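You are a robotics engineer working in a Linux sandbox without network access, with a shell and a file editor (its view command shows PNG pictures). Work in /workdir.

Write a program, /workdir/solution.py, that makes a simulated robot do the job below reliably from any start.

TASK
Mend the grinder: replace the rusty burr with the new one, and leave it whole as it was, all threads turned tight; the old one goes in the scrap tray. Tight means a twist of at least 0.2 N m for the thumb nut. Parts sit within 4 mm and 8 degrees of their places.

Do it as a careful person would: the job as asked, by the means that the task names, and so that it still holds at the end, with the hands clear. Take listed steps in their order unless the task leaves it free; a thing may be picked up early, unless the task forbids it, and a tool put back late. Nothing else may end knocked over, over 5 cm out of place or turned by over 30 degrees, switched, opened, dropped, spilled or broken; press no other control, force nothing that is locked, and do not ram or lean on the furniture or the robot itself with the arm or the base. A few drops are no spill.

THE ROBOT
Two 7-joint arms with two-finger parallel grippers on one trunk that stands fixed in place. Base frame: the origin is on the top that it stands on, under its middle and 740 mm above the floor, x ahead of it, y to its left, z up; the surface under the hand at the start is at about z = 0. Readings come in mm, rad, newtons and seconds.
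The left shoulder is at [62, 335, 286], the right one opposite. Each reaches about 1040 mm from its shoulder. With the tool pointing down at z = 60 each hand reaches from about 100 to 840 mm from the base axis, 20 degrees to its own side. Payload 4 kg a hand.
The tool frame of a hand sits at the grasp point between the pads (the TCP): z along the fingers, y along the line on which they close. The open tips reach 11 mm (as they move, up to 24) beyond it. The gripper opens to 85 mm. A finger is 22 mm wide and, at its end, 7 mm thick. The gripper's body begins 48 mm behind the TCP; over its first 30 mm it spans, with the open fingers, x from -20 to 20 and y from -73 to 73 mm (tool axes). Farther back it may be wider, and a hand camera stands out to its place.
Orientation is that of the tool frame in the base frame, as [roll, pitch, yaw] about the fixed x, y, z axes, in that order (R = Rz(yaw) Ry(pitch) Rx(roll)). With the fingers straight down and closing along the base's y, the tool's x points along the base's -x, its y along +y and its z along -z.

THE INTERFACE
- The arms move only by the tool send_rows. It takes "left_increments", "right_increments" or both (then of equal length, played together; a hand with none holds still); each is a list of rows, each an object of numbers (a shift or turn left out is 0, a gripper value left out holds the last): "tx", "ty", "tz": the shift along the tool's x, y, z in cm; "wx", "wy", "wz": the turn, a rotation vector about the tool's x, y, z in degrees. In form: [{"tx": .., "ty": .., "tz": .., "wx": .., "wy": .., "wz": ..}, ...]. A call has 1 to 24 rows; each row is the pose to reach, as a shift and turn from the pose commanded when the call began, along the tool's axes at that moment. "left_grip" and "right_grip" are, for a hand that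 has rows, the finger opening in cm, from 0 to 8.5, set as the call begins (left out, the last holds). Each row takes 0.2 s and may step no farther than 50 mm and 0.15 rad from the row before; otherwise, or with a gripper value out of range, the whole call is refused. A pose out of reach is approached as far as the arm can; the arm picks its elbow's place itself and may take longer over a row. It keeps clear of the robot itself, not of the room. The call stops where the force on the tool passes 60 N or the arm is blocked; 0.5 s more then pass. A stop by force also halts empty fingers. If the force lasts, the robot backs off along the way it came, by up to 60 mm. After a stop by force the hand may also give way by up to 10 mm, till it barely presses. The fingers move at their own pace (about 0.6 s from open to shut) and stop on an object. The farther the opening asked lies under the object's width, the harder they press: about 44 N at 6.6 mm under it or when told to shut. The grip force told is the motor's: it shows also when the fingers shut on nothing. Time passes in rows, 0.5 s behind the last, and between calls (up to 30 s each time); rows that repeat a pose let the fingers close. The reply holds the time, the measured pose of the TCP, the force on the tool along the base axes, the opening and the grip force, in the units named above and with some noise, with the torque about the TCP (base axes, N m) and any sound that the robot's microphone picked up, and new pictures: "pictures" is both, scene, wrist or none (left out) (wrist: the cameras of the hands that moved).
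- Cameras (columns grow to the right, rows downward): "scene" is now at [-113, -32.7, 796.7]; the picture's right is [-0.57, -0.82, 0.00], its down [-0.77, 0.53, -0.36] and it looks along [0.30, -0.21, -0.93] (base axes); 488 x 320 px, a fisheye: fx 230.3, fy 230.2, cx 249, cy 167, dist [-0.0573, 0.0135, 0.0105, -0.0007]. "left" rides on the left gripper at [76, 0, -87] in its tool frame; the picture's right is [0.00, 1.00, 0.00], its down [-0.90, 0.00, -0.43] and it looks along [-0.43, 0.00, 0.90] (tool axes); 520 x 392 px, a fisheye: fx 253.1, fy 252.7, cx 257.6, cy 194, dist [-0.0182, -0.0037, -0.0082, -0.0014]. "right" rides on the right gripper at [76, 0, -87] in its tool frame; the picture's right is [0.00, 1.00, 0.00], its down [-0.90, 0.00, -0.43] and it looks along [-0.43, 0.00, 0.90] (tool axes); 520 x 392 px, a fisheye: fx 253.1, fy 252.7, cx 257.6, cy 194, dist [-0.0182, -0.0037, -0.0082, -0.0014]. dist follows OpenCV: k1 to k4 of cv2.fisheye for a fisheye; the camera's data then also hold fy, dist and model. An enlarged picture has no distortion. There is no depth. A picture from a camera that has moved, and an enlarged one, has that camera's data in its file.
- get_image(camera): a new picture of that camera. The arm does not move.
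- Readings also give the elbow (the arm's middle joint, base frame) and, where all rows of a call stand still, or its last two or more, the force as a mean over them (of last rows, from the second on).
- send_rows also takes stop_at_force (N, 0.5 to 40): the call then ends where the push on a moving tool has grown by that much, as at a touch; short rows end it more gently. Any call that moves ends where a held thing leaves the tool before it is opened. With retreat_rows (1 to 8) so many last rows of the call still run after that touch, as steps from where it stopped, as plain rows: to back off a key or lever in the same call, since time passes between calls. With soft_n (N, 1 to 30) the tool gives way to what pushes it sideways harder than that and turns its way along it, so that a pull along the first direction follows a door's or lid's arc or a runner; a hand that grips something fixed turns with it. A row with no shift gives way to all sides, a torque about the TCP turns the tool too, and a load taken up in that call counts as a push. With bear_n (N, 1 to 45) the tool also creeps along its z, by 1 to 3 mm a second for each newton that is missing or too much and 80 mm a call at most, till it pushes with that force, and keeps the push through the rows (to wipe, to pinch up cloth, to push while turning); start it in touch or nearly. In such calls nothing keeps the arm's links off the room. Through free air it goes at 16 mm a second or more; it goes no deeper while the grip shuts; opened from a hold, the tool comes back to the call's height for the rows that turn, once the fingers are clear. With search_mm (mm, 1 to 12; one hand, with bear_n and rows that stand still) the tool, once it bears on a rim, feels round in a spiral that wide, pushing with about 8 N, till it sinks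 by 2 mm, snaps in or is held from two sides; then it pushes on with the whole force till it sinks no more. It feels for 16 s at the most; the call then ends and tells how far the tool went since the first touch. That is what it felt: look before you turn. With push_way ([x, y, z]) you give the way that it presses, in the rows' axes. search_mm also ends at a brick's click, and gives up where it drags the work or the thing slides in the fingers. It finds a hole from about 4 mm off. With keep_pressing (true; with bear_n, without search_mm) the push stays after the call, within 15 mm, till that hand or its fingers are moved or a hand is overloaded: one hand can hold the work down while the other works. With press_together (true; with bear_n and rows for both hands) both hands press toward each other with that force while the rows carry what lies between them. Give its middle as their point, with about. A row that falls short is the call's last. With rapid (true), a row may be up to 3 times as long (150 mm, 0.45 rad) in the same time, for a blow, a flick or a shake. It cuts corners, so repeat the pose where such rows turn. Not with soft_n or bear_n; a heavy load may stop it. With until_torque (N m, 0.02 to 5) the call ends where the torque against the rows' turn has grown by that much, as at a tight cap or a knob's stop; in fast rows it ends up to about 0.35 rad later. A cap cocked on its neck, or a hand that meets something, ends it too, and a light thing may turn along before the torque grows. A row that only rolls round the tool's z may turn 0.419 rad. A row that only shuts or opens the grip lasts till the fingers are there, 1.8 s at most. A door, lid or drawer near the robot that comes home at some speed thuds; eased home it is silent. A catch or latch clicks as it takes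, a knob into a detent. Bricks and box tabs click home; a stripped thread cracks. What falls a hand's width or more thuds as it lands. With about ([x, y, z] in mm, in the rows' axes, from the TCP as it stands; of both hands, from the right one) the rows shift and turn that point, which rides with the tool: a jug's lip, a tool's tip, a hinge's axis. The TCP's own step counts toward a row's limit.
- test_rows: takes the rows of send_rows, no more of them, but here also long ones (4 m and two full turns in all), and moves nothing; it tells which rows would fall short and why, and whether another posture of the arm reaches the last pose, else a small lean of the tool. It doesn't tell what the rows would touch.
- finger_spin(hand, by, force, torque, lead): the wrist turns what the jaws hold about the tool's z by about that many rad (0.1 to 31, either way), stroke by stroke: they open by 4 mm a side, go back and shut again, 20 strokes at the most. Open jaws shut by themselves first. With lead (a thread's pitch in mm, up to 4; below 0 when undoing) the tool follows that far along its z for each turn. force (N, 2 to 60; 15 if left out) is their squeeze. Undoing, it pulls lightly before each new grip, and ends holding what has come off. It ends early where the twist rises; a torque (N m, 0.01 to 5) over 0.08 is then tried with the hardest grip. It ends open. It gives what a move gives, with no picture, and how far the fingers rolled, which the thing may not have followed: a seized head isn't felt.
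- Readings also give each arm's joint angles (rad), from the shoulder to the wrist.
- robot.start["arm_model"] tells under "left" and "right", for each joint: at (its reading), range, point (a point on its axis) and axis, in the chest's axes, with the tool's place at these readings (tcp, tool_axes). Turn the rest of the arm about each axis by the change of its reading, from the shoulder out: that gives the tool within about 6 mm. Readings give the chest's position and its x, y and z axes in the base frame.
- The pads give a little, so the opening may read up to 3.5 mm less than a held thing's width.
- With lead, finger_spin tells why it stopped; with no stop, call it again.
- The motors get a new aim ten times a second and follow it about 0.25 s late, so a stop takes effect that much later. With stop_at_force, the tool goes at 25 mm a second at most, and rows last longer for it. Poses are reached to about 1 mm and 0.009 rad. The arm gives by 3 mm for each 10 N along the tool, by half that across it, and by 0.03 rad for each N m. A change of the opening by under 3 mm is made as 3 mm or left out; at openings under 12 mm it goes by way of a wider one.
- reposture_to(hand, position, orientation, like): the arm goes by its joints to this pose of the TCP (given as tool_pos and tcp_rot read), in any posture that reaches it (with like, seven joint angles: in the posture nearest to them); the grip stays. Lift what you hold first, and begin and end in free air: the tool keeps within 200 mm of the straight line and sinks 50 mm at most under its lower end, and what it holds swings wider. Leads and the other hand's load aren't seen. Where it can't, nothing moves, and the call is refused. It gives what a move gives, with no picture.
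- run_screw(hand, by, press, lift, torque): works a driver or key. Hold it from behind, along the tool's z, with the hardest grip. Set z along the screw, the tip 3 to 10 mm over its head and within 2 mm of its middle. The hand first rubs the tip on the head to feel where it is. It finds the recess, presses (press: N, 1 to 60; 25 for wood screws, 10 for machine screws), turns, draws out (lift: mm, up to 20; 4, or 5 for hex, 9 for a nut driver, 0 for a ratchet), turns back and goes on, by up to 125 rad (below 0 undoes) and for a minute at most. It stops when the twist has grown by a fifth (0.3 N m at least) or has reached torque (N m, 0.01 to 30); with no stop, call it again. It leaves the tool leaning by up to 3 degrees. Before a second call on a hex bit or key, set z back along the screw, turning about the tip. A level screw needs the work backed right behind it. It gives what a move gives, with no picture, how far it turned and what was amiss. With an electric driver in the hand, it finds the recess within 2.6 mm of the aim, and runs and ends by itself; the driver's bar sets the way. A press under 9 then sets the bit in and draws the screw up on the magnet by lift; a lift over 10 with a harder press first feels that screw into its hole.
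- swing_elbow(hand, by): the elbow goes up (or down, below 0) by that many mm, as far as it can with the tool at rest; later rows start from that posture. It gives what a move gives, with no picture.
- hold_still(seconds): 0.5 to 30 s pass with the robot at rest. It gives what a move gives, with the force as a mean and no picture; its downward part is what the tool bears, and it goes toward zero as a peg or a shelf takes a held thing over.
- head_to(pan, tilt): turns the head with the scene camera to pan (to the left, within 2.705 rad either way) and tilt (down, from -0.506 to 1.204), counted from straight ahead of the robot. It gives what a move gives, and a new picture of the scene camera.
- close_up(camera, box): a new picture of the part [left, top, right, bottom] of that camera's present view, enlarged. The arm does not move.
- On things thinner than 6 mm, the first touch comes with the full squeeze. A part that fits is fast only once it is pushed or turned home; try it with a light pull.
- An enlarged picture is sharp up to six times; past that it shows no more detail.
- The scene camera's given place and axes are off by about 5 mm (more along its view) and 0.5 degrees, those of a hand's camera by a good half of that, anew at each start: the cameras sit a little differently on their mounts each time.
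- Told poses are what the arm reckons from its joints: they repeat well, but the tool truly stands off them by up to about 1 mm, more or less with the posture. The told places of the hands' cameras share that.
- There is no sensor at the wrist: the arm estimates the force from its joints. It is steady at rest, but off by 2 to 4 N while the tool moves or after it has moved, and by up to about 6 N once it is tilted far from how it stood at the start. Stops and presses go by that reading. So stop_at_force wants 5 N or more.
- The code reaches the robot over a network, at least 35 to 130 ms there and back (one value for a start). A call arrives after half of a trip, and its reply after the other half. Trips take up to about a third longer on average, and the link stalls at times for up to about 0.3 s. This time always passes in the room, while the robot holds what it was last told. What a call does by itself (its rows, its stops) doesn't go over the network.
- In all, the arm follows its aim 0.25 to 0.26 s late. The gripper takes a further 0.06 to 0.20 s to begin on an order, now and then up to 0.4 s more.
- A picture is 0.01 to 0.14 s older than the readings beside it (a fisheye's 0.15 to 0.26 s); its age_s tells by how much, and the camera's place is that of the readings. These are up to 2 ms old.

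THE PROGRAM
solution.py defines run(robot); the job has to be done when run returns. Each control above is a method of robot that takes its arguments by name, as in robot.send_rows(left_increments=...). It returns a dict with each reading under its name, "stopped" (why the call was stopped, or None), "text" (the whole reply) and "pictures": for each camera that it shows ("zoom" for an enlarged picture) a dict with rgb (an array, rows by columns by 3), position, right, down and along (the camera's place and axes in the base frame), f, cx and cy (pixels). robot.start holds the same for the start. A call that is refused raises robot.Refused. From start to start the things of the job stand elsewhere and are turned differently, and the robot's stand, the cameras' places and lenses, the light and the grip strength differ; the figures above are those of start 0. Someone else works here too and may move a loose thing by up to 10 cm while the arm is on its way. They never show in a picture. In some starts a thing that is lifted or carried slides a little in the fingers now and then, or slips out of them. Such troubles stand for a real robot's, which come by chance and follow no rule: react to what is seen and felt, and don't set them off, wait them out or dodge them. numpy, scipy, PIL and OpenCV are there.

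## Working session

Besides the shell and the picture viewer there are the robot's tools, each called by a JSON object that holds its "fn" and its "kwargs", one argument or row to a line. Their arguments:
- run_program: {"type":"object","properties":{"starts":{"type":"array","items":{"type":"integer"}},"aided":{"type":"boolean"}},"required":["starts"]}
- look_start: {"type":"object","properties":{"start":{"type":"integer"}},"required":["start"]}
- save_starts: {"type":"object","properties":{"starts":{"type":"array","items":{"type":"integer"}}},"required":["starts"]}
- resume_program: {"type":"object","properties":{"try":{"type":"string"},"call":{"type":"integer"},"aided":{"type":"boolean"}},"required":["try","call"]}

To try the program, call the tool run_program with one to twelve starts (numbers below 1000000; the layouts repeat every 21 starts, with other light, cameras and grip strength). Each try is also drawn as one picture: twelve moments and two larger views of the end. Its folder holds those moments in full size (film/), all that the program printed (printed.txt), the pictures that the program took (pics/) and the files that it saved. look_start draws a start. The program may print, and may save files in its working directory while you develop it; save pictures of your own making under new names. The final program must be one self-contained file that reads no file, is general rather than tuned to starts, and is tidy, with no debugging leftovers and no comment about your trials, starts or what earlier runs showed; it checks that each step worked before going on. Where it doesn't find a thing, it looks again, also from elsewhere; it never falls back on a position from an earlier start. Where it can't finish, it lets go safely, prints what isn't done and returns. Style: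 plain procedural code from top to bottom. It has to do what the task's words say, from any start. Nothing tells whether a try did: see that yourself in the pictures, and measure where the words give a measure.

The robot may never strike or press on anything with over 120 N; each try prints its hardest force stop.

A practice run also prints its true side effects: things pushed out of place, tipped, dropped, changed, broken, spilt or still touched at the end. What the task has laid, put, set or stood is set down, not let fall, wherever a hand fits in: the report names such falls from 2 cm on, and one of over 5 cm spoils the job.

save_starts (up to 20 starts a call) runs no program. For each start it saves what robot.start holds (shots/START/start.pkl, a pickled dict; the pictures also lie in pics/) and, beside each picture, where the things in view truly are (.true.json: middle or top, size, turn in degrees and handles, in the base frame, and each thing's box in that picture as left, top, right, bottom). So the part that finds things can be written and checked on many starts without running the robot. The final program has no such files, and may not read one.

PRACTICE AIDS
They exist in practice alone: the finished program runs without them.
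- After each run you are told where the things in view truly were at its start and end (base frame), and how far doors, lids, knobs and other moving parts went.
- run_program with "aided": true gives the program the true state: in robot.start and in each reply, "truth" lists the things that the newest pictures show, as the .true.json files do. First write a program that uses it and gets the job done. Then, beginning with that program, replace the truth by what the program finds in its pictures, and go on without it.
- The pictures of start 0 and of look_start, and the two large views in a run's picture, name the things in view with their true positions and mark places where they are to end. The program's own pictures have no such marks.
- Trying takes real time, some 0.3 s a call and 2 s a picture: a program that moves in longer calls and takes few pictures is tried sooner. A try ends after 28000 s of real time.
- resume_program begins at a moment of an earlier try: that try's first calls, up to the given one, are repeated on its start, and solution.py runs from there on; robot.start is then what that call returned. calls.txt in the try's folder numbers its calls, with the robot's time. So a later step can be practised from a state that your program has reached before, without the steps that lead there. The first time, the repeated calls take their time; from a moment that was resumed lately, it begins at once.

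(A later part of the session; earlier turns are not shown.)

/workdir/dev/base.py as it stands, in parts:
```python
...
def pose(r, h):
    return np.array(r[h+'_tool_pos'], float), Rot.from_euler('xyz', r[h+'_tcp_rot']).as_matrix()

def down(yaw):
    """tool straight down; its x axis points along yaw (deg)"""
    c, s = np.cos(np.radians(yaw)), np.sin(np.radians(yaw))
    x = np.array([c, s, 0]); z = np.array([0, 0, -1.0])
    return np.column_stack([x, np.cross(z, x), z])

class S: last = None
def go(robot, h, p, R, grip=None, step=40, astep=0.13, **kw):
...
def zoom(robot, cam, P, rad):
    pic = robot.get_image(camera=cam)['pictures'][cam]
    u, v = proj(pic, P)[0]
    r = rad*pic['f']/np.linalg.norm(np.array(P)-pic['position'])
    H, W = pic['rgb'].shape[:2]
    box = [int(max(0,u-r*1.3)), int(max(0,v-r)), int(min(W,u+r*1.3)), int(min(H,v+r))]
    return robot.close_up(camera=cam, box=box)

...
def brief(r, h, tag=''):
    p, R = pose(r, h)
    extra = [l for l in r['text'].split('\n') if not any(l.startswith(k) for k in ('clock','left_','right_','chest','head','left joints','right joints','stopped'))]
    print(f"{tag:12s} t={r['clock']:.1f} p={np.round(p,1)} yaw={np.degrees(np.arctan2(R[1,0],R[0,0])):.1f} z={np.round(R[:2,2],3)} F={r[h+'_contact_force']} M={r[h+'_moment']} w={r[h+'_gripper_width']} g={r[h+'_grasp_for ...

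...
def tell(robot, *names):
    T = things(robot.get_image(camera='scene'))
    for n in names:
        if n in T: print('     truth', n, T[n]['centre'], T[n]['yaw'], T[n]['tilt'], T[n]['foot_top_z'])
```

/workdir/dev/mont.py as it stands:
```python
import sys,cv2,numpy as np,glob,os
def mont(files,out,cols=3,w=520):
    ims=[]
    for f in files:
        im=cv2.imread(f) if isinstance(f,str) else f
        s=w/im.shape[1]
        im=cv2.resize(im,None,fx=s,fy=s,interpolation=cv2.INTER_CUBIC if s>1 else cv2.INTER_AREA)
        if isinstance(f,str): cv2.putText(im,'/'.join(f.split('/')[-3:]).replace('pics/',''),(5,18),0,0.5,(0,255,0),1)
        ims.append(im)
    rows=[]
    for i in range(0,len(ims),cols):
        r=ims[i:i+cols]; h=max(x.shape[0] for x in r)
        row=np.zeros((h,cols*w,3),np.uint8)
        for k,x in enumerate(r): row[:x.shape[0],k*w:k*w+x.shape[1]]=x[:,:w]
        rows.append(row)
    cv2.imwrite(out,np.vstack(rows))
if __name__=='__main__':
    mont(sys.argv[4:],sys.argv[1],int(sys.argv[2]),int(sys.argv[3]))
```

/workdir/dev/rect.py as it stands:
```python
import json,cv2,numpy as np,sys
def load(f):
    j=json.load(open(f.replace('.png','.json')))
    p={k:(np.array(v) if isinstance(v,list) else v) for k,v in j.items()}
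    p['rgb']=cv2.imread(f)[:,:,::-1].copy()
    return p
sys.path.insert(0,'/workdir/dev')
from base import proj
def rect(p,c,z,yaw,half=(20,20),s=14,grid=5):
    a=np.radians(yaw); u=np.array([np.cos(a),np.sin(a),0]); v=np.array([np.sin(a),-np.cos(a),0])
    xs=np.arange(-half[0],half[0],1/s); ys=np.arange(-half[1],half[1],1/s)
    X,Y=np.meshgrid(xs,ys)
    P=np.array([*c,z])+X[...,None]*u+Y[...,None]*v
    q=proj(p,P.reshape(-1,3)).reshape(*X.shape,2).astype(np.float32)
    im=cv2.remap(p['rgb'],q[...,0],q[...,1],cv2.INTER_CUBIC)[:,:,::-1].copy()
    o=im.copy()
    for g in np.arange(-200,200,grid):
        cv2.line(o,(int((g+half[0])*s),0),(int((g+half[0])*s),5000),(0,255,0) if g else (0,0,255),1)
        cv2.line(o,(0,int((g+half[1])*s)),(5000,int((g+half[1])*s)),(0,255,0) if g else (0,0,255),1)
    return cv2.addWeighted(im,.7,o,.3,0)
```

{"fn": "resume_program", "kwargs": {
  "try": "006_start0",
  "call": 74,
  "aided": true
}}

```text
start 0: the program ran to its end; ended at 434 s after 7 calls; force stops 0; side effects: none; picture: runs/010_start0/film.png
truly, at the start (base frame, mm): coffee grinder middle [257.0, 125.0, 88.0], turned -97.0 degrees; new burr middle [398.0, 189.0, 24.0], turned 90.0 degrees; bridge bar middle [260.0, 124.0, 148.0], turned -97.0 degrees; grinder crank middle [255.0, 83.0, 174.0], turned -97.0 degrees; thumb nut middle [260.0, 124.0, 173.0], turned -97.0 degrees; rusty burr middle [260.0, 124.0, 118.0], turned -97.0 degrees; scrap top [319.0, -162.0, 4.0], turned -68.0 degrees; leaflet middle [572.0, -44.0, 133.0], turned -82.0 degrees; scrap tray middle [319.0, -162.0, 13.0], turned -68.0 degrees
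truly, at the end (base frame, mm): coffee grinder middle [257.0, 125.0, 88.0], turned -98.0 degrees; new burr middle [398.0, 189.0, 24.0], turned 90.0 degrees; bridge bar middle [260.0, 125.0, 148.0], turned -97.0 degrees; grinder crank middle [255.0, 83.0, 174.0], turned -98.0 degrees; thumb nut middle [270.0, 181.0, 165.0], turned 173.0 degrees; rusty burr middle [260.0, 125.0, 118.0], turned -98.0 degrees; scrap top [319.0, -162.0, 4.0], turned -68.0 degrees; scrap tray middle [319.0, -162.0, 13.0], turned -68.0 degrees; leaflet middle [572.0, -44.0, 133.0], turned -82.0 degrees
near         t=408.1 p=[259.5 124.4 208.9] yaw=83.2 z=[ 0.005 -0.002] F=[0.9, -0.4, 0.7] M=[0.13, 0.09, 0.04] w=25.6 g=44.0 j7=-2.091 stop= | []
ins          t=409.8 p=[258.8 123.1 204.3] yaw=83.1 z=[-0.003  0.003] F=[0.4, -2.1, 0.0] M=[0.29, -0.08, -0.07] w=25.6 g=44.1 j7=-2.061 stop=stopped in row 6 (left hand): the force on the tool changed by as much as was asked; the commanded pose now li | []
     truth thumb nut [259.0, 123.0, 187.0] -91.0 1 [176.0, 199.0]
spin         t=433.9 p=[260.2 127.6 212.2] yaw=-17.1 z=[0.002 0.009] F=[0.0, -0.7, -2.0] M=[0.05, -0.05, 0.03] w=0.0 g=35.4 j7=-0.449 stop=the grip shut on nothing | ['fingers rolled: 4.887', 'strokes: 2']
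     truth thumb nut [270.0, 181.0, 165.0] 173.0 90 [148.0, 182.0]
     truth coffee grinder [257.0, 125.0, 88.0] -98.0 0 [0.0, 176.0]
ight_joint angles: [0.239, -0.178, 0.094, 1.717, 0.017, 1.6, 2.995]
right_elbow: [-11.0, -352.9, 699.9]
chest position: [0.1, 0.0, 285.8]
chest axes: [[1.0, 0.0, 0.0], [0.0, 1.0, 0.0], [0.0, 0.0, 1.0]]
head pan, tilt: [-0.607, 1.201]
fingers rolled: 4.887
strokes: 2
stopped: the grip shut on nothing
```

```bash
cd /workdir; D=$(ls -d runs/* | tail -1); grep -E "^(near|ins|spin|     truth)" $D/printed.txt; tail -3 $D/calls.txt
```

```text
near         t=408.1 p=[259.5 124.4 208.9] yaw=83.2 z=[ 0.005 -0.002] F=[0.9, -0.4, 0.7] M=[0.13, 0.09, 0.04] w=25.6 g=44.0 j7=-2.091 stop= | []
ins          t=409.8 p=[258.8 123.1 204.3] yaw=83.1 z=[-0.003  0.003] F=[0.4, -2.1, 0.0] M=[0.29, -0.08, -0.07] w=25.6 g=44.1 j7=-2.061 stop=stopped in row 6 (left hand): the force on the tool changed by as much as was asked; the commanded pose now li | []
     truth thumb nut [259.0, 123.0, 187.0] -91.0 1 [176.0, 199.0]
spin         t=433.9 p=[260.2 127.6 212.2] yaw=-17.1 z=[0.002 0.009] F=[0.0, -0.7, -2.0] M=[0.05, -0.05, 0.03] w=0.0 g=35.4 j7=-0.449 stop=the grip shut on nothing | ['fingers rolled: 4.887', 'strokes: 2']
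     truth thumb nut [270.0, 181.0, 165.0] 173.0 90 [148.0, 182.0]
     truth coffee grinder [257.0, 125.0, 88.0] -98.0 0 [0.0, 176.0]
79 434.0 s get_image
80 434.1 s get_image
81 434.2 s close_up
```

```bash
cd /workdir; cat dev/base.py > solution.py; cat >> solution.py <<'EOF'
def run(robot):
    S.last = robot.start
    h = 'left'
    c = np.array([260.,124.3])
    def b(r, tag): brief(r, h, tag)
    R = down(83)
    for d in [(0,0),(1,0),(-1,0),(0,1),(0,-1),(1.7,0),(-1.7,0),(0,1.7),(0,-1.7),(0,0),(0,0)]:
        xy = c+d
        go(robot, h, [*xy, 209], R, step=10)
        b(go(robot, h, [*xy, 190], R, step=2, stop_at_force=8), str(d))
        p = pose(S.last, h)[0]
        go(robot, h, [*p[:2], 209], R, step=10)
    for i in range(4):
        b(go(robot, h, [*c, 190], R, step=2, stop_at_force=8), 'ins')
        if S.last[h+'_tool_pos'][2] < 200: break
        go(robot, h, [*c, 209], R, step=10)
    tell(robot, 'thumb nut')
    for i in range(8):
        S.last = r = robot.finger_spin(hand=h, by=6.28, force=20, lead=1.0, torque=0.3)
        b(r, 'spin'); tell(robot, 'thumb nut', 'coffee grinder')
        if r['stopped']: print(r['stopped']); break
    zoom(robot, h, [*c,175], 40)
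EOF
```

```text
(no output)
```

{"fn": "resume_program", "kwargs": {
  "try": "006_start0",
  "call": 74,
  "aided": true
}}

```text
start 0: the program ran to its end; ended at 477 s after 46 calls; force stops 0; side effects: none; picture: runs/011_start0/film.png
truly, at the start (base frame, mm): coffee grinder middle [257.0, 125.0, 88.0], turned -97.0 degrees; new burr middle [398.0, 189.0, 24.0], turned 90.0 degrees; bridge bar middle [260.0, 124.0, 148.0], turned -97.0 degrees; grinder crank middle [255.0, 83.0, 174.0], turned -97.0 degrees; thumb nut middle [260.0, 124.0, 173.0], turned -97.0 degrees; rusty burr middle [260.0, 124.0, 118.0], turned -97.0 degrees; scrap top [319.0, -162.0, 4.0], turned -68.0 degrees; leaflet middle [572.0, -44.0, 133.0], turned -82.0 degrees; scrap tray middle [319.0, -162.0, 13.0], turned -68.0 degrees
truly, at the end (base frame, mm): coffee grinder middle [255.0, 127.0, 88.0], turned -97.0 degrees; new burr middle [398.0, 189.0, 24.0], turned 90.0 degrees; bridge bar middle [258.0, 126.0, 148.0], turned -97.0 degrees; grinder crank middle [253.0, 85.0, 174.0], turned -97.0 degrees; thumb nut middle [282.0, 125.0, 115.0], turned 3.0 degrees; rusty burr middle [258.0, 126.0, 118.0], turned -98.0 degrees; scrap top [319.0, -162.0, 4.0], turned -68.0 degrees; scrap tray middle [319.0, -162.0, 13.0], turned -68.0 degrees; leaflet middle [572.0, -44.0, 133.0], turned -82.0 degrees
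 commanded pose now li | []
(0, 1.7)     t=432.8 p=[259.7 126.3 204.5] yaw=83.0 z=[-0.006 -0.001] F=[0.7, -1.3, 0.6] M=[0.31, -0.1, -0.07] w=25.6 g=43.6 j7=-2.059 stop=stopped in row 5 (left hand): the force on the tool changed by as much as was asked; the commanded pose now li | []
(0, -1.7)    t=436.0 p=[260.6 122.8 204.6] yaw=83.0 z=[-0.006 -0.001] F=[-2.1, -2.9, -0.1] M=[0.43, -0.54, 0.0] w=25.6 g=44.1 j7=-2.056 stop=stopped in row 5 (left hand): the force on the tool changed by as much as was asked; the commanded pose now li | []
(0, 0)       t=439.2 p=[259.7 124.8 204.4] yaw=83.0 z=[-0.006 -0.001] F=[-1.4, -1.3, 0.2] M=[0.29, -0.25, 0.0] w=25.6 g=44.0 j7=-2.063 stop=stopped in row 5 (left hand): the force on the tool changed by as much as was asked; the commanded pose now li | []
(0, 0)       t=442.3 p=[260.  124.6 204.7] yaw=83.0 z=[-0.006  0.001] F=[1.0, -1.3, 0.4] M=[0.23, 0.15, 0.06] w=25.6 g=43.4 j7=-2.063 stop=stopped in row 5 (left hand): the force on the tool changed by as much as was asked; the commanded pose now li | []
ins          t=444.8 p=[260.4 124.5 204.6] yaw=83.0 z=[0.007 0.002] F=[0.2, -0.5, 1.5] M=[0.11, 0.04, 0.01] w=25.6 g=43.7 j7=-2.089 stop=stopped in row 6 (left hand): the force on the tool changed by as much as was asked; the commanded pose now li | []
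ins          t=447.2 p=[259.6 124.6 204.4] yaw=83.1 z=[-0.006  0.001] F=[1.4, 1.0, 0.4] M=[0.03, 0.22, 0.03] w=25.6 g=43.7 j7=-2.068 stop=stopped in row 5 (left hand): the force on the tool changed by as much as was asked; the commanded pose now li | []
ins          t=449.5 p=[259.5 124.  204.4] yaw=83.1 z=[ 0.001 -0.003] F=[-0.6, -0.1, 1.2] M=[0.04, -0.2, 0.02] w=25.6 g=43.9 j7=-2.082 stop=stopped in row 5 (left hand): the force on the tool changed by as much as was asked; the commanded pose now li | []
ins          t=451.9 p=[260.  123.9 204.4] yaw=83.1 z=[ 0.001 -0.003] F=[-0.8, -0.8, 0.1] M=[0.13, -0.17, 0.08] w=25.6 g=43.5 j7=-2.082 stop=stopped in row 5 (left hand): the force on the tool changed by as much as was asked; the commanded pose now li | []
     truth thumb nut [260.0, 124.0, 191.0] -90.0 1 [180.0, 203.0]
spin         t=476.8 p=[261.4 124.1 205. ] yaw=-17.1 z=[0.001 0.009] F=[1.8, 0.2, 0.9] M=[-0.11, 0.06, 0.06] w=0.0 g=34.7 j7=-0.443 stop=the grip shut on nothing | ['fingers rolled: 4.887', 'strokes: 2']
     truth thumb nut [282.0, 125.0, 115.0] 3.0 111 [94.0, 137.0]
     truth coffee grinder [255.0, 127.0, 88.0] -97.0 0 [0.0, 176.0]
the grip shut on nothing
```

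```bash
cd /workdir; D=$(ls -d runs/* | tail -1); head -14 $D/printed.txt | cut -c1-140; tail -3 $D/calls.txt
```

```text
(0, 0)       t=410.6 p=[259.8 124.9 196.6] yaw=82.9 z=[-0.003  0.005] F=[0.6, -0.6, -0.7] M=[0.15, 0.03, 0.06] w=25.6 g=44.1 j7=-2.023 stop=
(1, 0)       t=413.9 p=[260.9 124.4 204.5] yaw=82.9 z=[-0.001  0.005] F=[0.9, 0.6, 1.5] M=[-0.1, 0.07, 0.07] w=25.6 g=44.2 j7=-2.054 stop=st
(-1, 0)      t=417.1 p=[259.4 124.3 204.5] yaw=82.9 z=[-0.001  0.007] F=[1.5, -1.4, 0.3] M=[0.16, 0.13, 0.02] w=25.6 g=44.1 j7=-2.063 stop=s
(0, 1)       t=420.2 p=[259.9 125.1 204.6] yaw=82.9 z=[-0.001  0.002] F=[2.7, -1.2, 1.4] M=[0.29, 0.25, -0.03] w=25.6 g=44.2 j7=-2.063 stop=
(0, -1)      t=423.3 p=[259.9 124.  204.3] yaw=82.9 z=[-0.001  0.002] F=[0.1, -1.5, 3.0] M=[0.28, -0.17, 0.07] w=25.6 g=44.1 j7=-2.063 stop=
(1.7, 0)     t=426.5 p=[261.6 125.  204.4] yaw=83.0 z=[-0.007 -0.001] F=[-0.5, -2.6, -0.1] M=[0.37, -0.15, -0.05] w=25.6 g=43.7 j7=-2.044 st
(-1.7, 0)    t=429.6 p=[257.5 123.7 204.7] yaw=83.0 z=[ 0.001 -0.005] F=[2.4, -0.8, -0.4] M=[0.26, 0.25, 0.1] w=25.6 g=43.7 j7=-2.084 stop=s
(0, 1.7)     t=432.8 p=[259.7 126.3 204.5] yaw=83.0 z=[-0.006 -0.001] F=[0.7, -1.3, 0.6] M=[0.31, -0.1, -0.07] w=25.6 g=43.6 j7=-2.059 stop=
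(0, -1.7)    t=436.0 p=[260.6 122.8 204.6] yaw=83.0 z=[-0.006 -0.001] F=[-2.1, -2.9, -0.1] M=[0.43, -0.54, 0.0] w=25.6 g=44.1 j7=-2.056 stop
(0, 0)       t=439.2 p=[259.7 124.8 204.4] yaw=83.0 z=[-0.006 -0.001] F=[-1.4, -1.3, 0.2] M=[0.29, -0.25, 0.0] w=25.6 g=44.0 j7=-2.063 stop=
(0, 0)       t=442.3 p=[260.  124.6 204.7] yaw=83.0 z=[-0.006  0.001] F=[1.0, -1.3, 0.4] M=[0.23, 0.15, 0.06] w=25.6 g=43.4 j7=-2.063 stop=s
ins          t=444.8 p=[260.4 124.5 204.6] yaw=83.0 z=[0.007 0.002] F=[0.2, -0.5, 1.5] M=[0.11, 0.04, 0.01] w=25.6 g=43.7 j7=-2.089 stop=sto
ins          t=447.2 p=[259.6 124.6 204.4] yaw=83.1 z=[-0.006  0.001] F=[1.4, 1.0, 0.4] M=[0.03, 0.22, 0.03] w=25.6 g=43.7 j7=-2.068 stop=st
ins          t=449.5 p=[259.5 124.  204.4] yaw=83.1 z=[ 0.001 -0.003] F=[-0.6, -0.1, 1.2] M=[0.04, -0.2, 0.02] w=25.6 g=43.9 j7=-2.082 stop=
118 476.9 s get_image
119 477.0 s get_image
120 477.1 s close_up
```

```bash
cd /workdir; cat dev/base.py > solution.py; cat >> solution.py <<'EOF'
def run(robot):
    S.last = robot.start
    h = 'left'
    c = np.array([260.,124.3])
    def b(r, tag): brief(r, h, tag)
    R = down(83)
    for i in range(4):
        go(robot, h, [*c, 209], R, step=10)
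        b(go(robot, h, [*c, 190], R, step=2, stop_at_force=8), 'ins')
        if S.last[h+'_tool_pos'][2] < 200: break
    tell(robot, 'thumb nut')
    for i in range(9):
        S.last = r = robot.finger_spin(hand=h, by=6.28, force=20, lead=1.0, torque=0.3)
        b(r, 'spin'); tell(robot, 'thumb nut', 'coffee grinder')
        if r['stopped']: print(r['stopped']); break
    zoom(robot, h, [*c,175], 40)
EOF
```

```text
(no output)
```

{"fn": "resume_program", "kwargs": {
  "try": "006_start0",
  "call": 74,
  "aided": true
}}

```text
start 0: the program ran to its end; ended at 608 s after 19 calls; force stops 0; side effects: none; picture: runs/012_start0/film.png
truly, at the start (base frame, mm): coffee grinder middle [257.0, 125.0, 88.0], turned -97.0 degrees; new burr middle [398.0, 189.0, 24.0], turned 90.0 degrees; bridge bar middle [260.0, 124.0, 148.0], turned -97.0 degrees; grinder crank middle [255.0, 83.0, 174.0], turned -97.0 degrees; thumb nut middle [260.0, 124.0, 173.0], turned -97.0 degrees; rusty burr middle [260.0, 124.0, 118.0], turned -97.0 degrees; scrap top [319.0, -162.0, 4.0], turned -68.0 degrees; leaflet middle [572.0, -44.0, 133.0], turned -82.0 degrees; scrap tray middle [319.0, -162.0, 13.0], turned -68.0 degrees
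truly, at the end (base frame, mm): coffee grinder middle [256.0, 125.0, 88.0], turned -98.0 degrees; new burr middle [398.0, 189.0, 24.0], turned 90.0 degrees; bridge bar middle [260.0, 124.0, 148.0], turned -98.0 degrees; grinder crank middle [255.0, 83.0, 173.0], turned -97.0 degrees; thumb nut middle [260.0, 124.0, 173.0], turned -101.0 degrees; rusty burr middle [260.0, 124.0, 118.0], turned -98.0 degrees; scrap top [319.0, -162.0, 4.0], turned -68.0 degrees; scrap tray middle [319.0, -162.0, 13.0], turned -68.0 degrees; leaflet middle [572.0, -44.0, 133.0], turned -82.0 degrees
op=stopped in row 9 (left hand): the force on the tool changed by as much as was asked; the commanded pose now li | []
     truth thumb nut [260.0, 124.0, 179.0] -91.0 0 [168.0, 191.0]
spin         t=432.7 p=[259.7 124.7 195.8] yaw=-96.9 z=[0.    0.006] F=[1.2, -1.4, -1.1] M=[0.25, 0.06, -0.05] w=38.9 g=0.0 j7=0.904 stop= | ['fingers rolled: 6.283', 'strokes: 3']
     truth thumb nut [260.0, 124.0, 178.0] -90.0 0 [167.0, 190.0]
     truth coffee grinder [257.0, 125.0, 88.0] -97.0 0 [0.0, 176.0]
spin         t=465.2 p=[260.  124.5 194.8] yaw=-96.9 z=[-0.002  0.009] F=[-0.3, 0.2, -1.7] M=[-0.03, -0.08, -0.03] w=38.3 g=0.0 j7=0.862 stop= | ['fingers rolled: 6.283', 'strokes: 4']
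     truth thumb nut [260.0, 124.0, 177.0] -89.0 0 [166.0, 189.0]
     truth coffee grinder [257.0, 125.0, 88.0] -97.0 0 [0.0, 176.0]
spin         t=497.5 p=[260.  124.8 193.9] yaw=-97.3 z=[0.    0.014] F=[2.0, -1.2, -1.3] M=[0.16, 0.28, 0.02] w=38.3 g=0.1 j7=0.833 stop= | ['fingers rolled: 6.283', 'strokes: 4']
     truth thumb nut [260.0, 124.0, 176.0] -88.0 0 [165.0, 188.0]
     truth coffee grinder [256.0, 125.0, 88.0] -97.0 0 [0.0, 176.0]
spin         t=529.9 p=[259.8 124.6 192.3] yaw=-97.2 z=[-0.006  0.018] F=[-0.9, -1.5, -1.1] M=[0.2, -0.25, -0.06] w=38.0 g=0.0 j7=0.812 stop= | ['fingers rolled: 6.283', 'strokes: 4']
     truth thumb nut [260.0, 124.0, 175.0] -83.0 0 [164.0, 187.0]
     truth coffee grinder [256.0, 125.0, 88.0] -97.0 0 [0.0, 176.0]
spin         t=554.4 p=[259.8 124.1 191.5] yaw=83.3 z=[0.004 0.021] F=[1.0, -1.3, -1.0] M=[0.16, 0.01, -0.01] w=38.0 g=0.0 j7=2.944 stop= | ['fingers rolled: 6.283', 'strokes: 3']
     truth thumb nut [260.0, 124.0, 175.0] -74.0 0 [163.0, 186.0]
     truth coffee grinder [256.0, 125.0, 88.0] -98.0 0 [0.0, 176.0]
spin         t=585.7 p=[259.5 124.8 190.8] yaw=83.4 z=[0.013 0.02 ] F=[-0.4, -0.6, 0.5] M=[0.01, -0.22, -0.04] w=36.4 g=0.0 j7=2.944 stop= | ['fingers rolled: 6.283', 'strokes: 3']
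     truth thumb nut [260.0, 124.0, 174.0] -74.0 0 [162.0, 185.0]
     truth coffee grinder [256.0, 125.0, 88.0] -98.0 0 [0.0, 176.0]
spin         t=607.5 p=[259.7 124.8 190.6] yaw=-123.0 z=[0.016 0.023] F=[3.2, -1.4, -2.3] M=[0.23, 0.36, -0.04] w=36.0 g=0.0 j7=0.998 stop=the twist at the wrist rose to the torque asked for | ['fingers rolled: 0.367', 'strokes: 2']
     truth thumb nut [260.0, 124.0, 173.0] -101.0 0 [162.0, 185.0]
     truth coffee grinder [256.0, 125.0, 88.0] -98.0 0 [0.0, 176.0]
the twist at the wrist rose to the torque asked for
```

```bash
cd /workdir; D=$(ls -d runs/* | tail -1); head -14 $D/printed.txt | cut -c1-200; cat $D/calls.txt | tail -n +75 | tr '\n' ';'
```

```text
ins          t=410.6 p=[259.8 124.9 196.6] yaw=82.9 z=[-0.003  0.005] F=[0.6, -0.6, -0.7] M=[0.15, 0.03, 0.06] w=25.6 g=44.1 j7=-2.023 stop=stopped in row 9 (left hand): the force on the tool changed 
     truth thumb nut [260.0, 124.0, 179.0] -91.0 0 [168.0, 191.0]
spin         t=432.7 p=[259.7 124.7 195.8] yaw=-96.9 z=[0.    0.006] F=[1.2, -1.4, -1.1] M=[0.25, 0.06, -0.05] w=38.9 g=0.0 j7=0.904 stop= | ['fingers rolled: 6.283', 'strokes: 3']
     truth thumb nut [260.0, 124.0, 178.0] -90.0 0 [167.0, 190.0]
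     truth coffee grinder [257.0, 125.0, 88.0] -97.0 0 [0.0, 176.0]
spin         t=465.2 p=[260.  124.5 194.8] yaw=-96.9 z=[-0.002  0.009] F=[-0.3, 0.2, -1.7] M=[-0.03, -0.08, -0.03] w=38.3 g=0.0 j7=0.862 stop= | ['fingers rolled: 6.283', 'strokes: 4']
     truth thumb nut [260.0, 124.0, 177.0] -89.0 0 [166.0, 189.0]
     truth coffee grinder [257.0, 125.0, 88.0] -97.0 0 [0.0, 176.0]
spin         t=497.5 p=[260.  124.8 193.9] yaw=-97.3 z=[0.    0.014] F=[2.0, -1.2, -1.3] M=[0.16, 0.28, 0.02] w=38.3 g=0.1 j7=0.833 stop= | ['fingers rolled: 6.283', 'strokes: 4']
     truth thumb nut [260.0, 124.0, 176.0] -88.0 0 [165.0, 188.0]
     truth coffee grinder [256.0, 125.0, 88.0] -97.0 0 [0.0, 176.0]
spin         t=529.9 p=[259.8 124.6 192.3] yaw=-97.2 z=[-0.006  0.018] F=[-0.9, -1.5, -1.1] M=[0.2, -0.25, -0.06] w=38.0 g=0.0 j7=0.812 stop= | ['fingers rolled: 6.283', 'strokes: 4']
     truth thumb nut [260.0, 124.0, 175.0] -83.0 0 [164.0, 187.0]
     truth coffee grinder [256.0, 125.0, 88.0] -97.0 0 [0.0, 176.0]
75 408.1 s send_rows;76 410.6 s send_rows;77 410.6 s get_image;78 432.7 s finger_spin;79 432.8 s get_image;80 465.2 s finger_spin;81 465.3 s get_image;82 497.5 s finger_spin;83 497.6 s get_image;84 529.9 s finger_spin;85 530.0 s get_image;86 554.4 s finger_spin;87 554.5 s get_image;88 585.7 s finger_spin;89 585.8 s get_image;90 607.5 s finger_spin;91 607.6 s get_image;92 607.7 s get_image;93 607.8 s close_up;
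```

```bash
cd /workdir; python3 - <<'EOF'
import sys; sys.path.insert(0,'dev')
from rect import *
from mont import mont
ims=[]
for i in [0,1,6,9,12,13,16,18,19,20]:
  for c in ['scene','left']:
    p=load(f'shots/{i}/pics/000_{c}.png')
    im=rect(p,[300,0],0,-90,(800,600),0.25,grid=10000)
    for x in range(-200,1000,200): cv2.line(im,(0,int((600-(x-300))*.25)),(400,int((600-(x-300))*.25)),(0,255,0),1)
    for y in range(-600,800,200): cv2.line(im,(int((800-y)*.25),0),(int((800-y)*.25),300),(0,255,0),1)
    ims.append(im[::-1].copy() if False else im)
    cv2.putText(im,f'{i}{c}',(5,15),0,0.5,(0,255,255),1)
mont(ims,'pics/a.png',4,400)
EOF
```

```text
(no output)
```

View /workdir/pics/a.png

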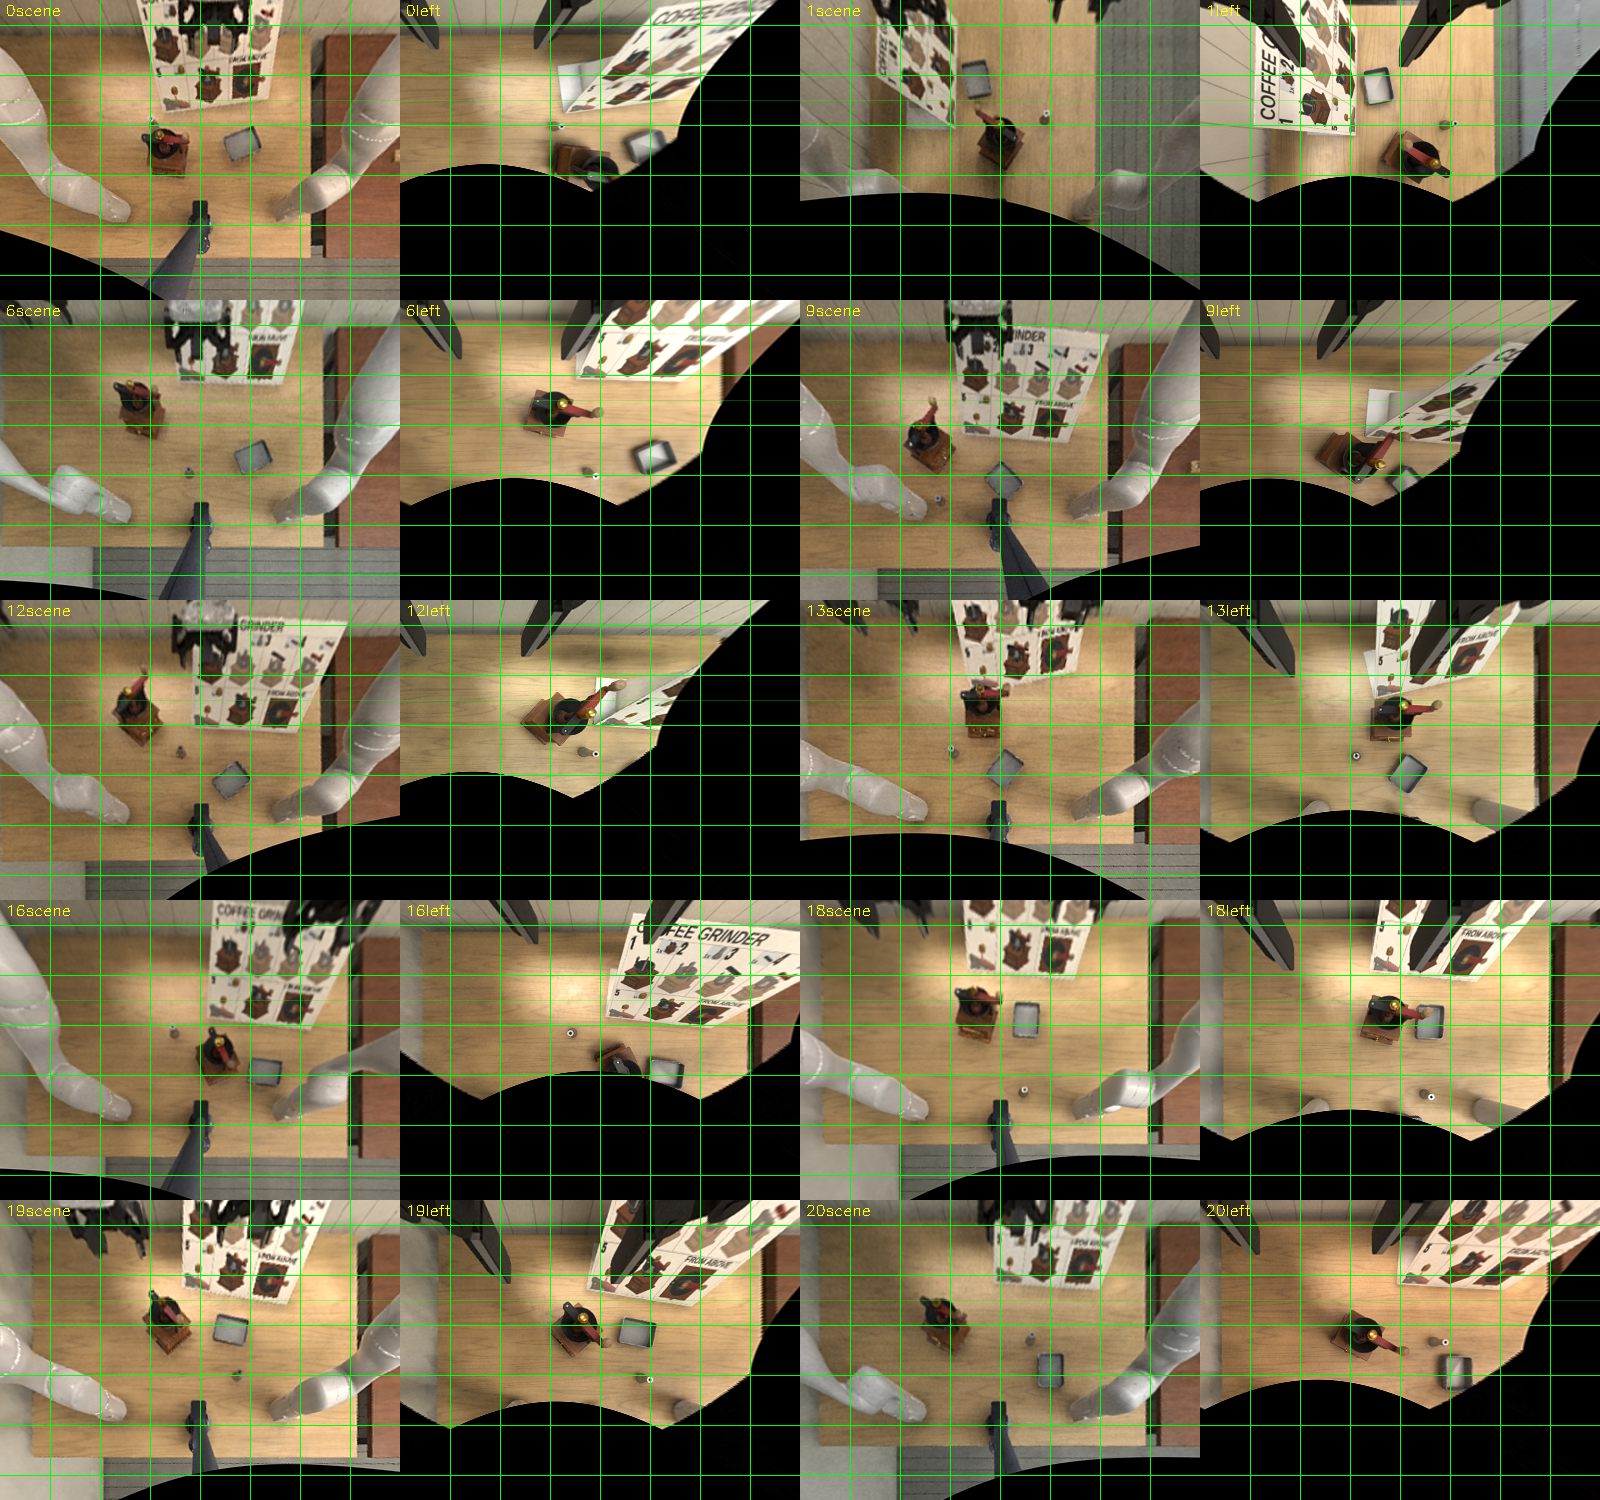

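```bash
cd /workdir; cat > dev/m0.py <<'EOF'
from types import SimpleNamespace

import cv2
import numpy as np
from scipy.spatial.transform import Rotation

S = SimpleNamespace()


def shift(x=0.0, y=0.0, z=0.0):
    T = np.eye(4)
    T[:3, 3] = x, y, z
    return T


def turn(axis, degrees):
    T = np.eye(4)
    T[:3, :3] = Rotation.from_euler(axis, degrees, degrees=True).as_matrix()
    return T


def apply(T, points):
    return np.asarray(points, float) @ T[:3, :3].T + T[:3, 3]


def wrap(degrees):
    return (degrees + 180) % 360 - 180


def heading(T):
    return np.degrees(np.arctan2(T[1, 0], T[0, 0]))


def hand_pose(position, yaw, lean=0.0):
    return shift(*position) @ turn("z", yaw) @ turn("x", 180) @ turn("y", lean)


def hand_yaw(T):
    return np.degrees(np.arctan2(T[0, 1], -T[1, 1]))


def blend(A, B, share):
    T = np.eye(4)
    between = Rotation.from_matrix(A[:3, :3].T @ B[:3, :3]).as_rotvec()
    T[:3, :3] = A[:3, :3] @ Rotation.from_rotvec(between * share).as_matrix()
    T[:3, 3] = A[:3, 3] + (B[:3, 3] - A[:3, 3]) * share
    return T


def gap(A, B):
    return np.linalg.norm(A[:3, 3] - B[:3, 3]), np.degrees(Rotation.from_matrix(A[:3, :3].T @ B[:3, :3]).magnitude())


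def tool(hand):
    T = shift(*S.now[hand + "_tool_pos"])
    T[:3, :3] = Rotation.from_euler("xyz", S.now[hand + "_tcp_rot"]).as_matrix()
    return T


def opening(hand):
    return S.now[hand + "_gripper_width"]


def send(hand, poses, **options):
    for first in range(0, len(poses), 24):
        batch = poses[first:first + 24]
        rows = []
        for T in batch:
            step = np.linalg.inv(S.aim[hand]) @ T
            spin = Rotation.from_matrix(step[:3, :3]).as_rotvec(degrees=True)
            rows.append(dict(zip(("tx", "ty", "tz", "wx", "wy", "wz"), map(float, [*step[:3, 3] / 10, *spin]))))
        S.now = S.robot.send_rows(**{hand + "_increments": rows}, **options)
        if S.now["stopped"] or gap(batch[-1], tool(hand))[0] > 8:
            S.aim[hand] = tool(hand)
            return S.now["stopped"] or "fell short"
        S.aim[hand] = batch[-1]
    return None


def steps(A, B, stride=40.0, swing=7.5):
    distance, angle = gap(A, B)
    count = int(max(1, np.ceil(distance / stride), np.ceil(angle / swing)))
    return [blend(A, B, (i + 1) / count) for i in range(count)]


def move(hand, T, stride=40.0, **options):
    return send(hand, steps(S.aim[hand], T, stride), **options)


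def grip(hand, width):
    send(hand, [S.aim[hand]], **{hand + "_grip": width / 10})


def bearing(hand, position):
    offset = np.asarray(position)[:2] - S.shoulder[hand][:2]
    return np.hypot(*offset), np.degrees(np.arctan2(offset[1], offset[0]))


def twist_of(hand, T):
    return wrap(hand_yaw(T) - bearing(hand, T[:3, 3])[1])


def twist_now(hand):
    joint = np.degrees(S.now[hand + "_joint angles"][6]) * S.roll_sign[hand]
    return joint + wrap(twist_of(hand, S.aim[hand]) - joint)


def arc(hand, T):
    A = S.aim[hand]
    start = np.array([*bearing(hand, A[:3, 3]), twist_now(hand), A[2, 3]])
    end = np.array([*bearing(hand, T[:3, 3]), twist_of(hand, T), T[2, 3]])
    leans = [turn("z", -hand_yaw(P)) @ shift(*-P[:3, 3]) @ P for P in (A, T)]
    poses = []
    for share in np.linspace(0, 1, 25):
        radius, azimuth, twist, z = start + (end - start) * share
        x, y = S.shoulder[hand][:2] + radius * np.array([np.cos(np.radians(azimuth)), np.sin(np.radians(azimuth))])
        poses.append(shift(x, y, z) @ turn("z", azimuth + twist) @ blend(*leans, share))
    return poses


def paced(poses, stride=40.0, swing=7.5):
    cost = np.cumsum([0] + [max(d / stride, a / swing) + 1e-6 for d, a in map(gap, poses, poses[1:])])
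    marks = np.linspace(0, cost[-1], int(np.ceil(cost[-1])) + 1)[1:]
    places = np.interp(marks, cost, np.arange(len(poses)))
    return [blend(poses[min(int(p), len(poses) - 2)], poses[min(int(p), len(poses) - 2) + 1], p - min(int(p), len(poses) - 2)) for p in places]


def setup(robot):
    S.robot, S.now = robot, robot.start
    S.shoulder = {"left": np.array([60, 330, 286.]), "right": np.array([60, -330, 286.])}
    S.roll_sign = {"left": -1, "right": 1}
    S.aim = {h: tool(h) for h in S.shoulder}


def hop(hand, T, z=300):
    poses = arc(hand, T)
    for P in poses: P[2, 3] = max(P[2, 3], z)
    return send(hand, paced([S.aim[hand]] + poses + [T]))


def zoom(cam, P, rad):
    hand = cam
    C = tool(hand) @ shift(76, 0, -87)
    pic = dict(S.lens[cam]); R = tool(hand)[:3, :3]
    pic.update(position=C[:3, 3], right=R @ [0, 1, 0], down=R @ [-.903, 0, -.429], along=R @ [-.429, 0, .903])
    u, v = proj(pic, P)[0]
    r = rad * pic['f'] / np.linalg.norm(np.array(P) - pic['position'])
    box = [int(max(0, u - r)), int(max(0, v - r)), int(min(520, u + r)), int(min(392, v + r))]
    r = S.robot.close_up(camera=cam, box=box)
    return r['pictures']['zoom']


def proj(pic, P):
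    P = np.atleast_2d(P) - pic['position']
    x, y, z = P @ pic['right'], P @ pic['down'], P @ pic['along']
    if pic.get('model') == 'fisheye':
        r = np.hypot(x, y) + 1e-9; t = np.arctan2(r, z); k = pic['dist']
        td = t*(1+k[0]*t**2+k[1]*t**4+k[2]*t**6+k[3]*t**8)
        return np.column_stack([pic['cx']+pic['f']*td*x/r, pic['cy']+pic['fy']*td*y/r])
    return np.column_stack([pic['cx']+pic['f']*x/z, pic['cy']+pic.get('fy', pic['f'])*y/z])


def things():
    t = S.robot.get_image(camera='scene')['truth']
    return {x['name']: x for x in t}


def tell(*names):
    T = things()
    print('     truth', ' | '.join(f"{n} {T[n]['centre']} {T[n]['yaw']} t{T[n]['tilt']} {T[n]['foot_top_z']}" for n in names if n in T))
    return T


def brief(h, tag=''):
    r = S.now; T = tool(h)
    extra = [l[:150] for l in r['text'].split('\n') if not any(l.startswith(k) for k in ('clock','left_','right_','chest','head','left joints','right joints'))]
    print(f"{tag:10s} t={r['clock']:.1f} p={np.round(T[:3,3],1)} yaw={hand_yaw(T):.1f} z={np.round(T[:2,2],3)} F={r[h+'_contact_force']} M={r[h+'_moment'][2]} w={r[h+'_gripper_width']} j7={r[h+'_joint angles'][6]} {extra or ''}")
EOF
cat dev/m0.py > solution.py; cat >> solution.py <<'EOF'
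import pickle, time
def run(robot):
    setup(robot)
    S.lens = robot.start['pictures']
    h = 'left'
    T = {x['name']: x for x in robot.start['truth']}
    c = np.array(T['thumb nut']['centre'][:2]); yaw = T['bridge bar']['yaw']
    data = []
    def keep(tag, pic): data.append((tag, pic, tool(h), opening(h), S.now[h+'_joint angles']))
    hop('right', hand_pose([340, -330, 420], 0), 400); brief('right')
    hop('left', hand_pose([340, 330, 420], 0), 400); brief('left')
    S.now = robot.head_to(pan=0, tilt=1.1)
    keep('scene', S.now['pictures']['scene'])
    keep('scenez', robot.close_up(camera='scene', box=[130,60,370,300])['pictures']['zoom'])
    keep('fingers', zoom(h, apply(tool(h), [0,0,0]), 65))
    az = bearing(h, c)[1]
    for tw, z, lean, off in [(-120,240,0,0),(-60,240,0,0),(0,240,0,0),(60,240,0,0),(120,240,0,0),(90,300,0,-30),(0,300,0,-30),(-90,300,0,-30),(-90,250,35,-120),(90,250,35,-120)]:
        y = az+tw
        p = c + off*np.array([np.cos(np.radians(y)), np.sin(np.radians(y))])
        hop(h, hand_pose([*p, z], y, lean), 260); send(h, [S.aim[h]]); brief(h, f'view{tw}')
        keep('grinder', zoom(h, [*c, 130], 105))
        keep('nut', zoom(h, [*c, 170], 28))
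    hop(h, hand_pose([*c, 240], az-120), 260); grip(h, 45)
    keep('fingers', zoom(h, apply(tool(h), [0,0,0]), 45))
    pickle.dump(data, open('views.pkl', 'wb'))
    z = 188
    move(h, hand_pose([*c, z], az-120), 15)
    for k in range(10):
        grip(h, 0); brief(h, 'shut')
        if k == 0:
            for a in range(1, 9):
                move(h, hand_pose([*c, z], az-120+a*2)); S.now = robot.hold_still(seconds=0.5); brief(h, f'ang{a*2}')
                if a % 2 == 0: tell('thumb nut', 'coffee grinder')
        a0 = -104 if k == 0 else -120
        send(h, [hand_pose([*c, z], az+a) for a in np.linspace(a0, 120, 12)[1:]]); brief(h, 'turned')
        z = min(194, z+2/3)
        tell('thumb nut', 'coffee grinder')
        if k == 9: break
        grip(h, 36)
        send(h, [hand_pose([*c, z], az+a) for a in np.linspace(120, -120, 12)[1:]])
    move(h, hand_pose([*c, z+20], az+120), 2, stop_at_force=9); brief(h, 'lift')
    tell('thumb nut', 'coffee grinder')
EOF
```

```text
(no output)
```

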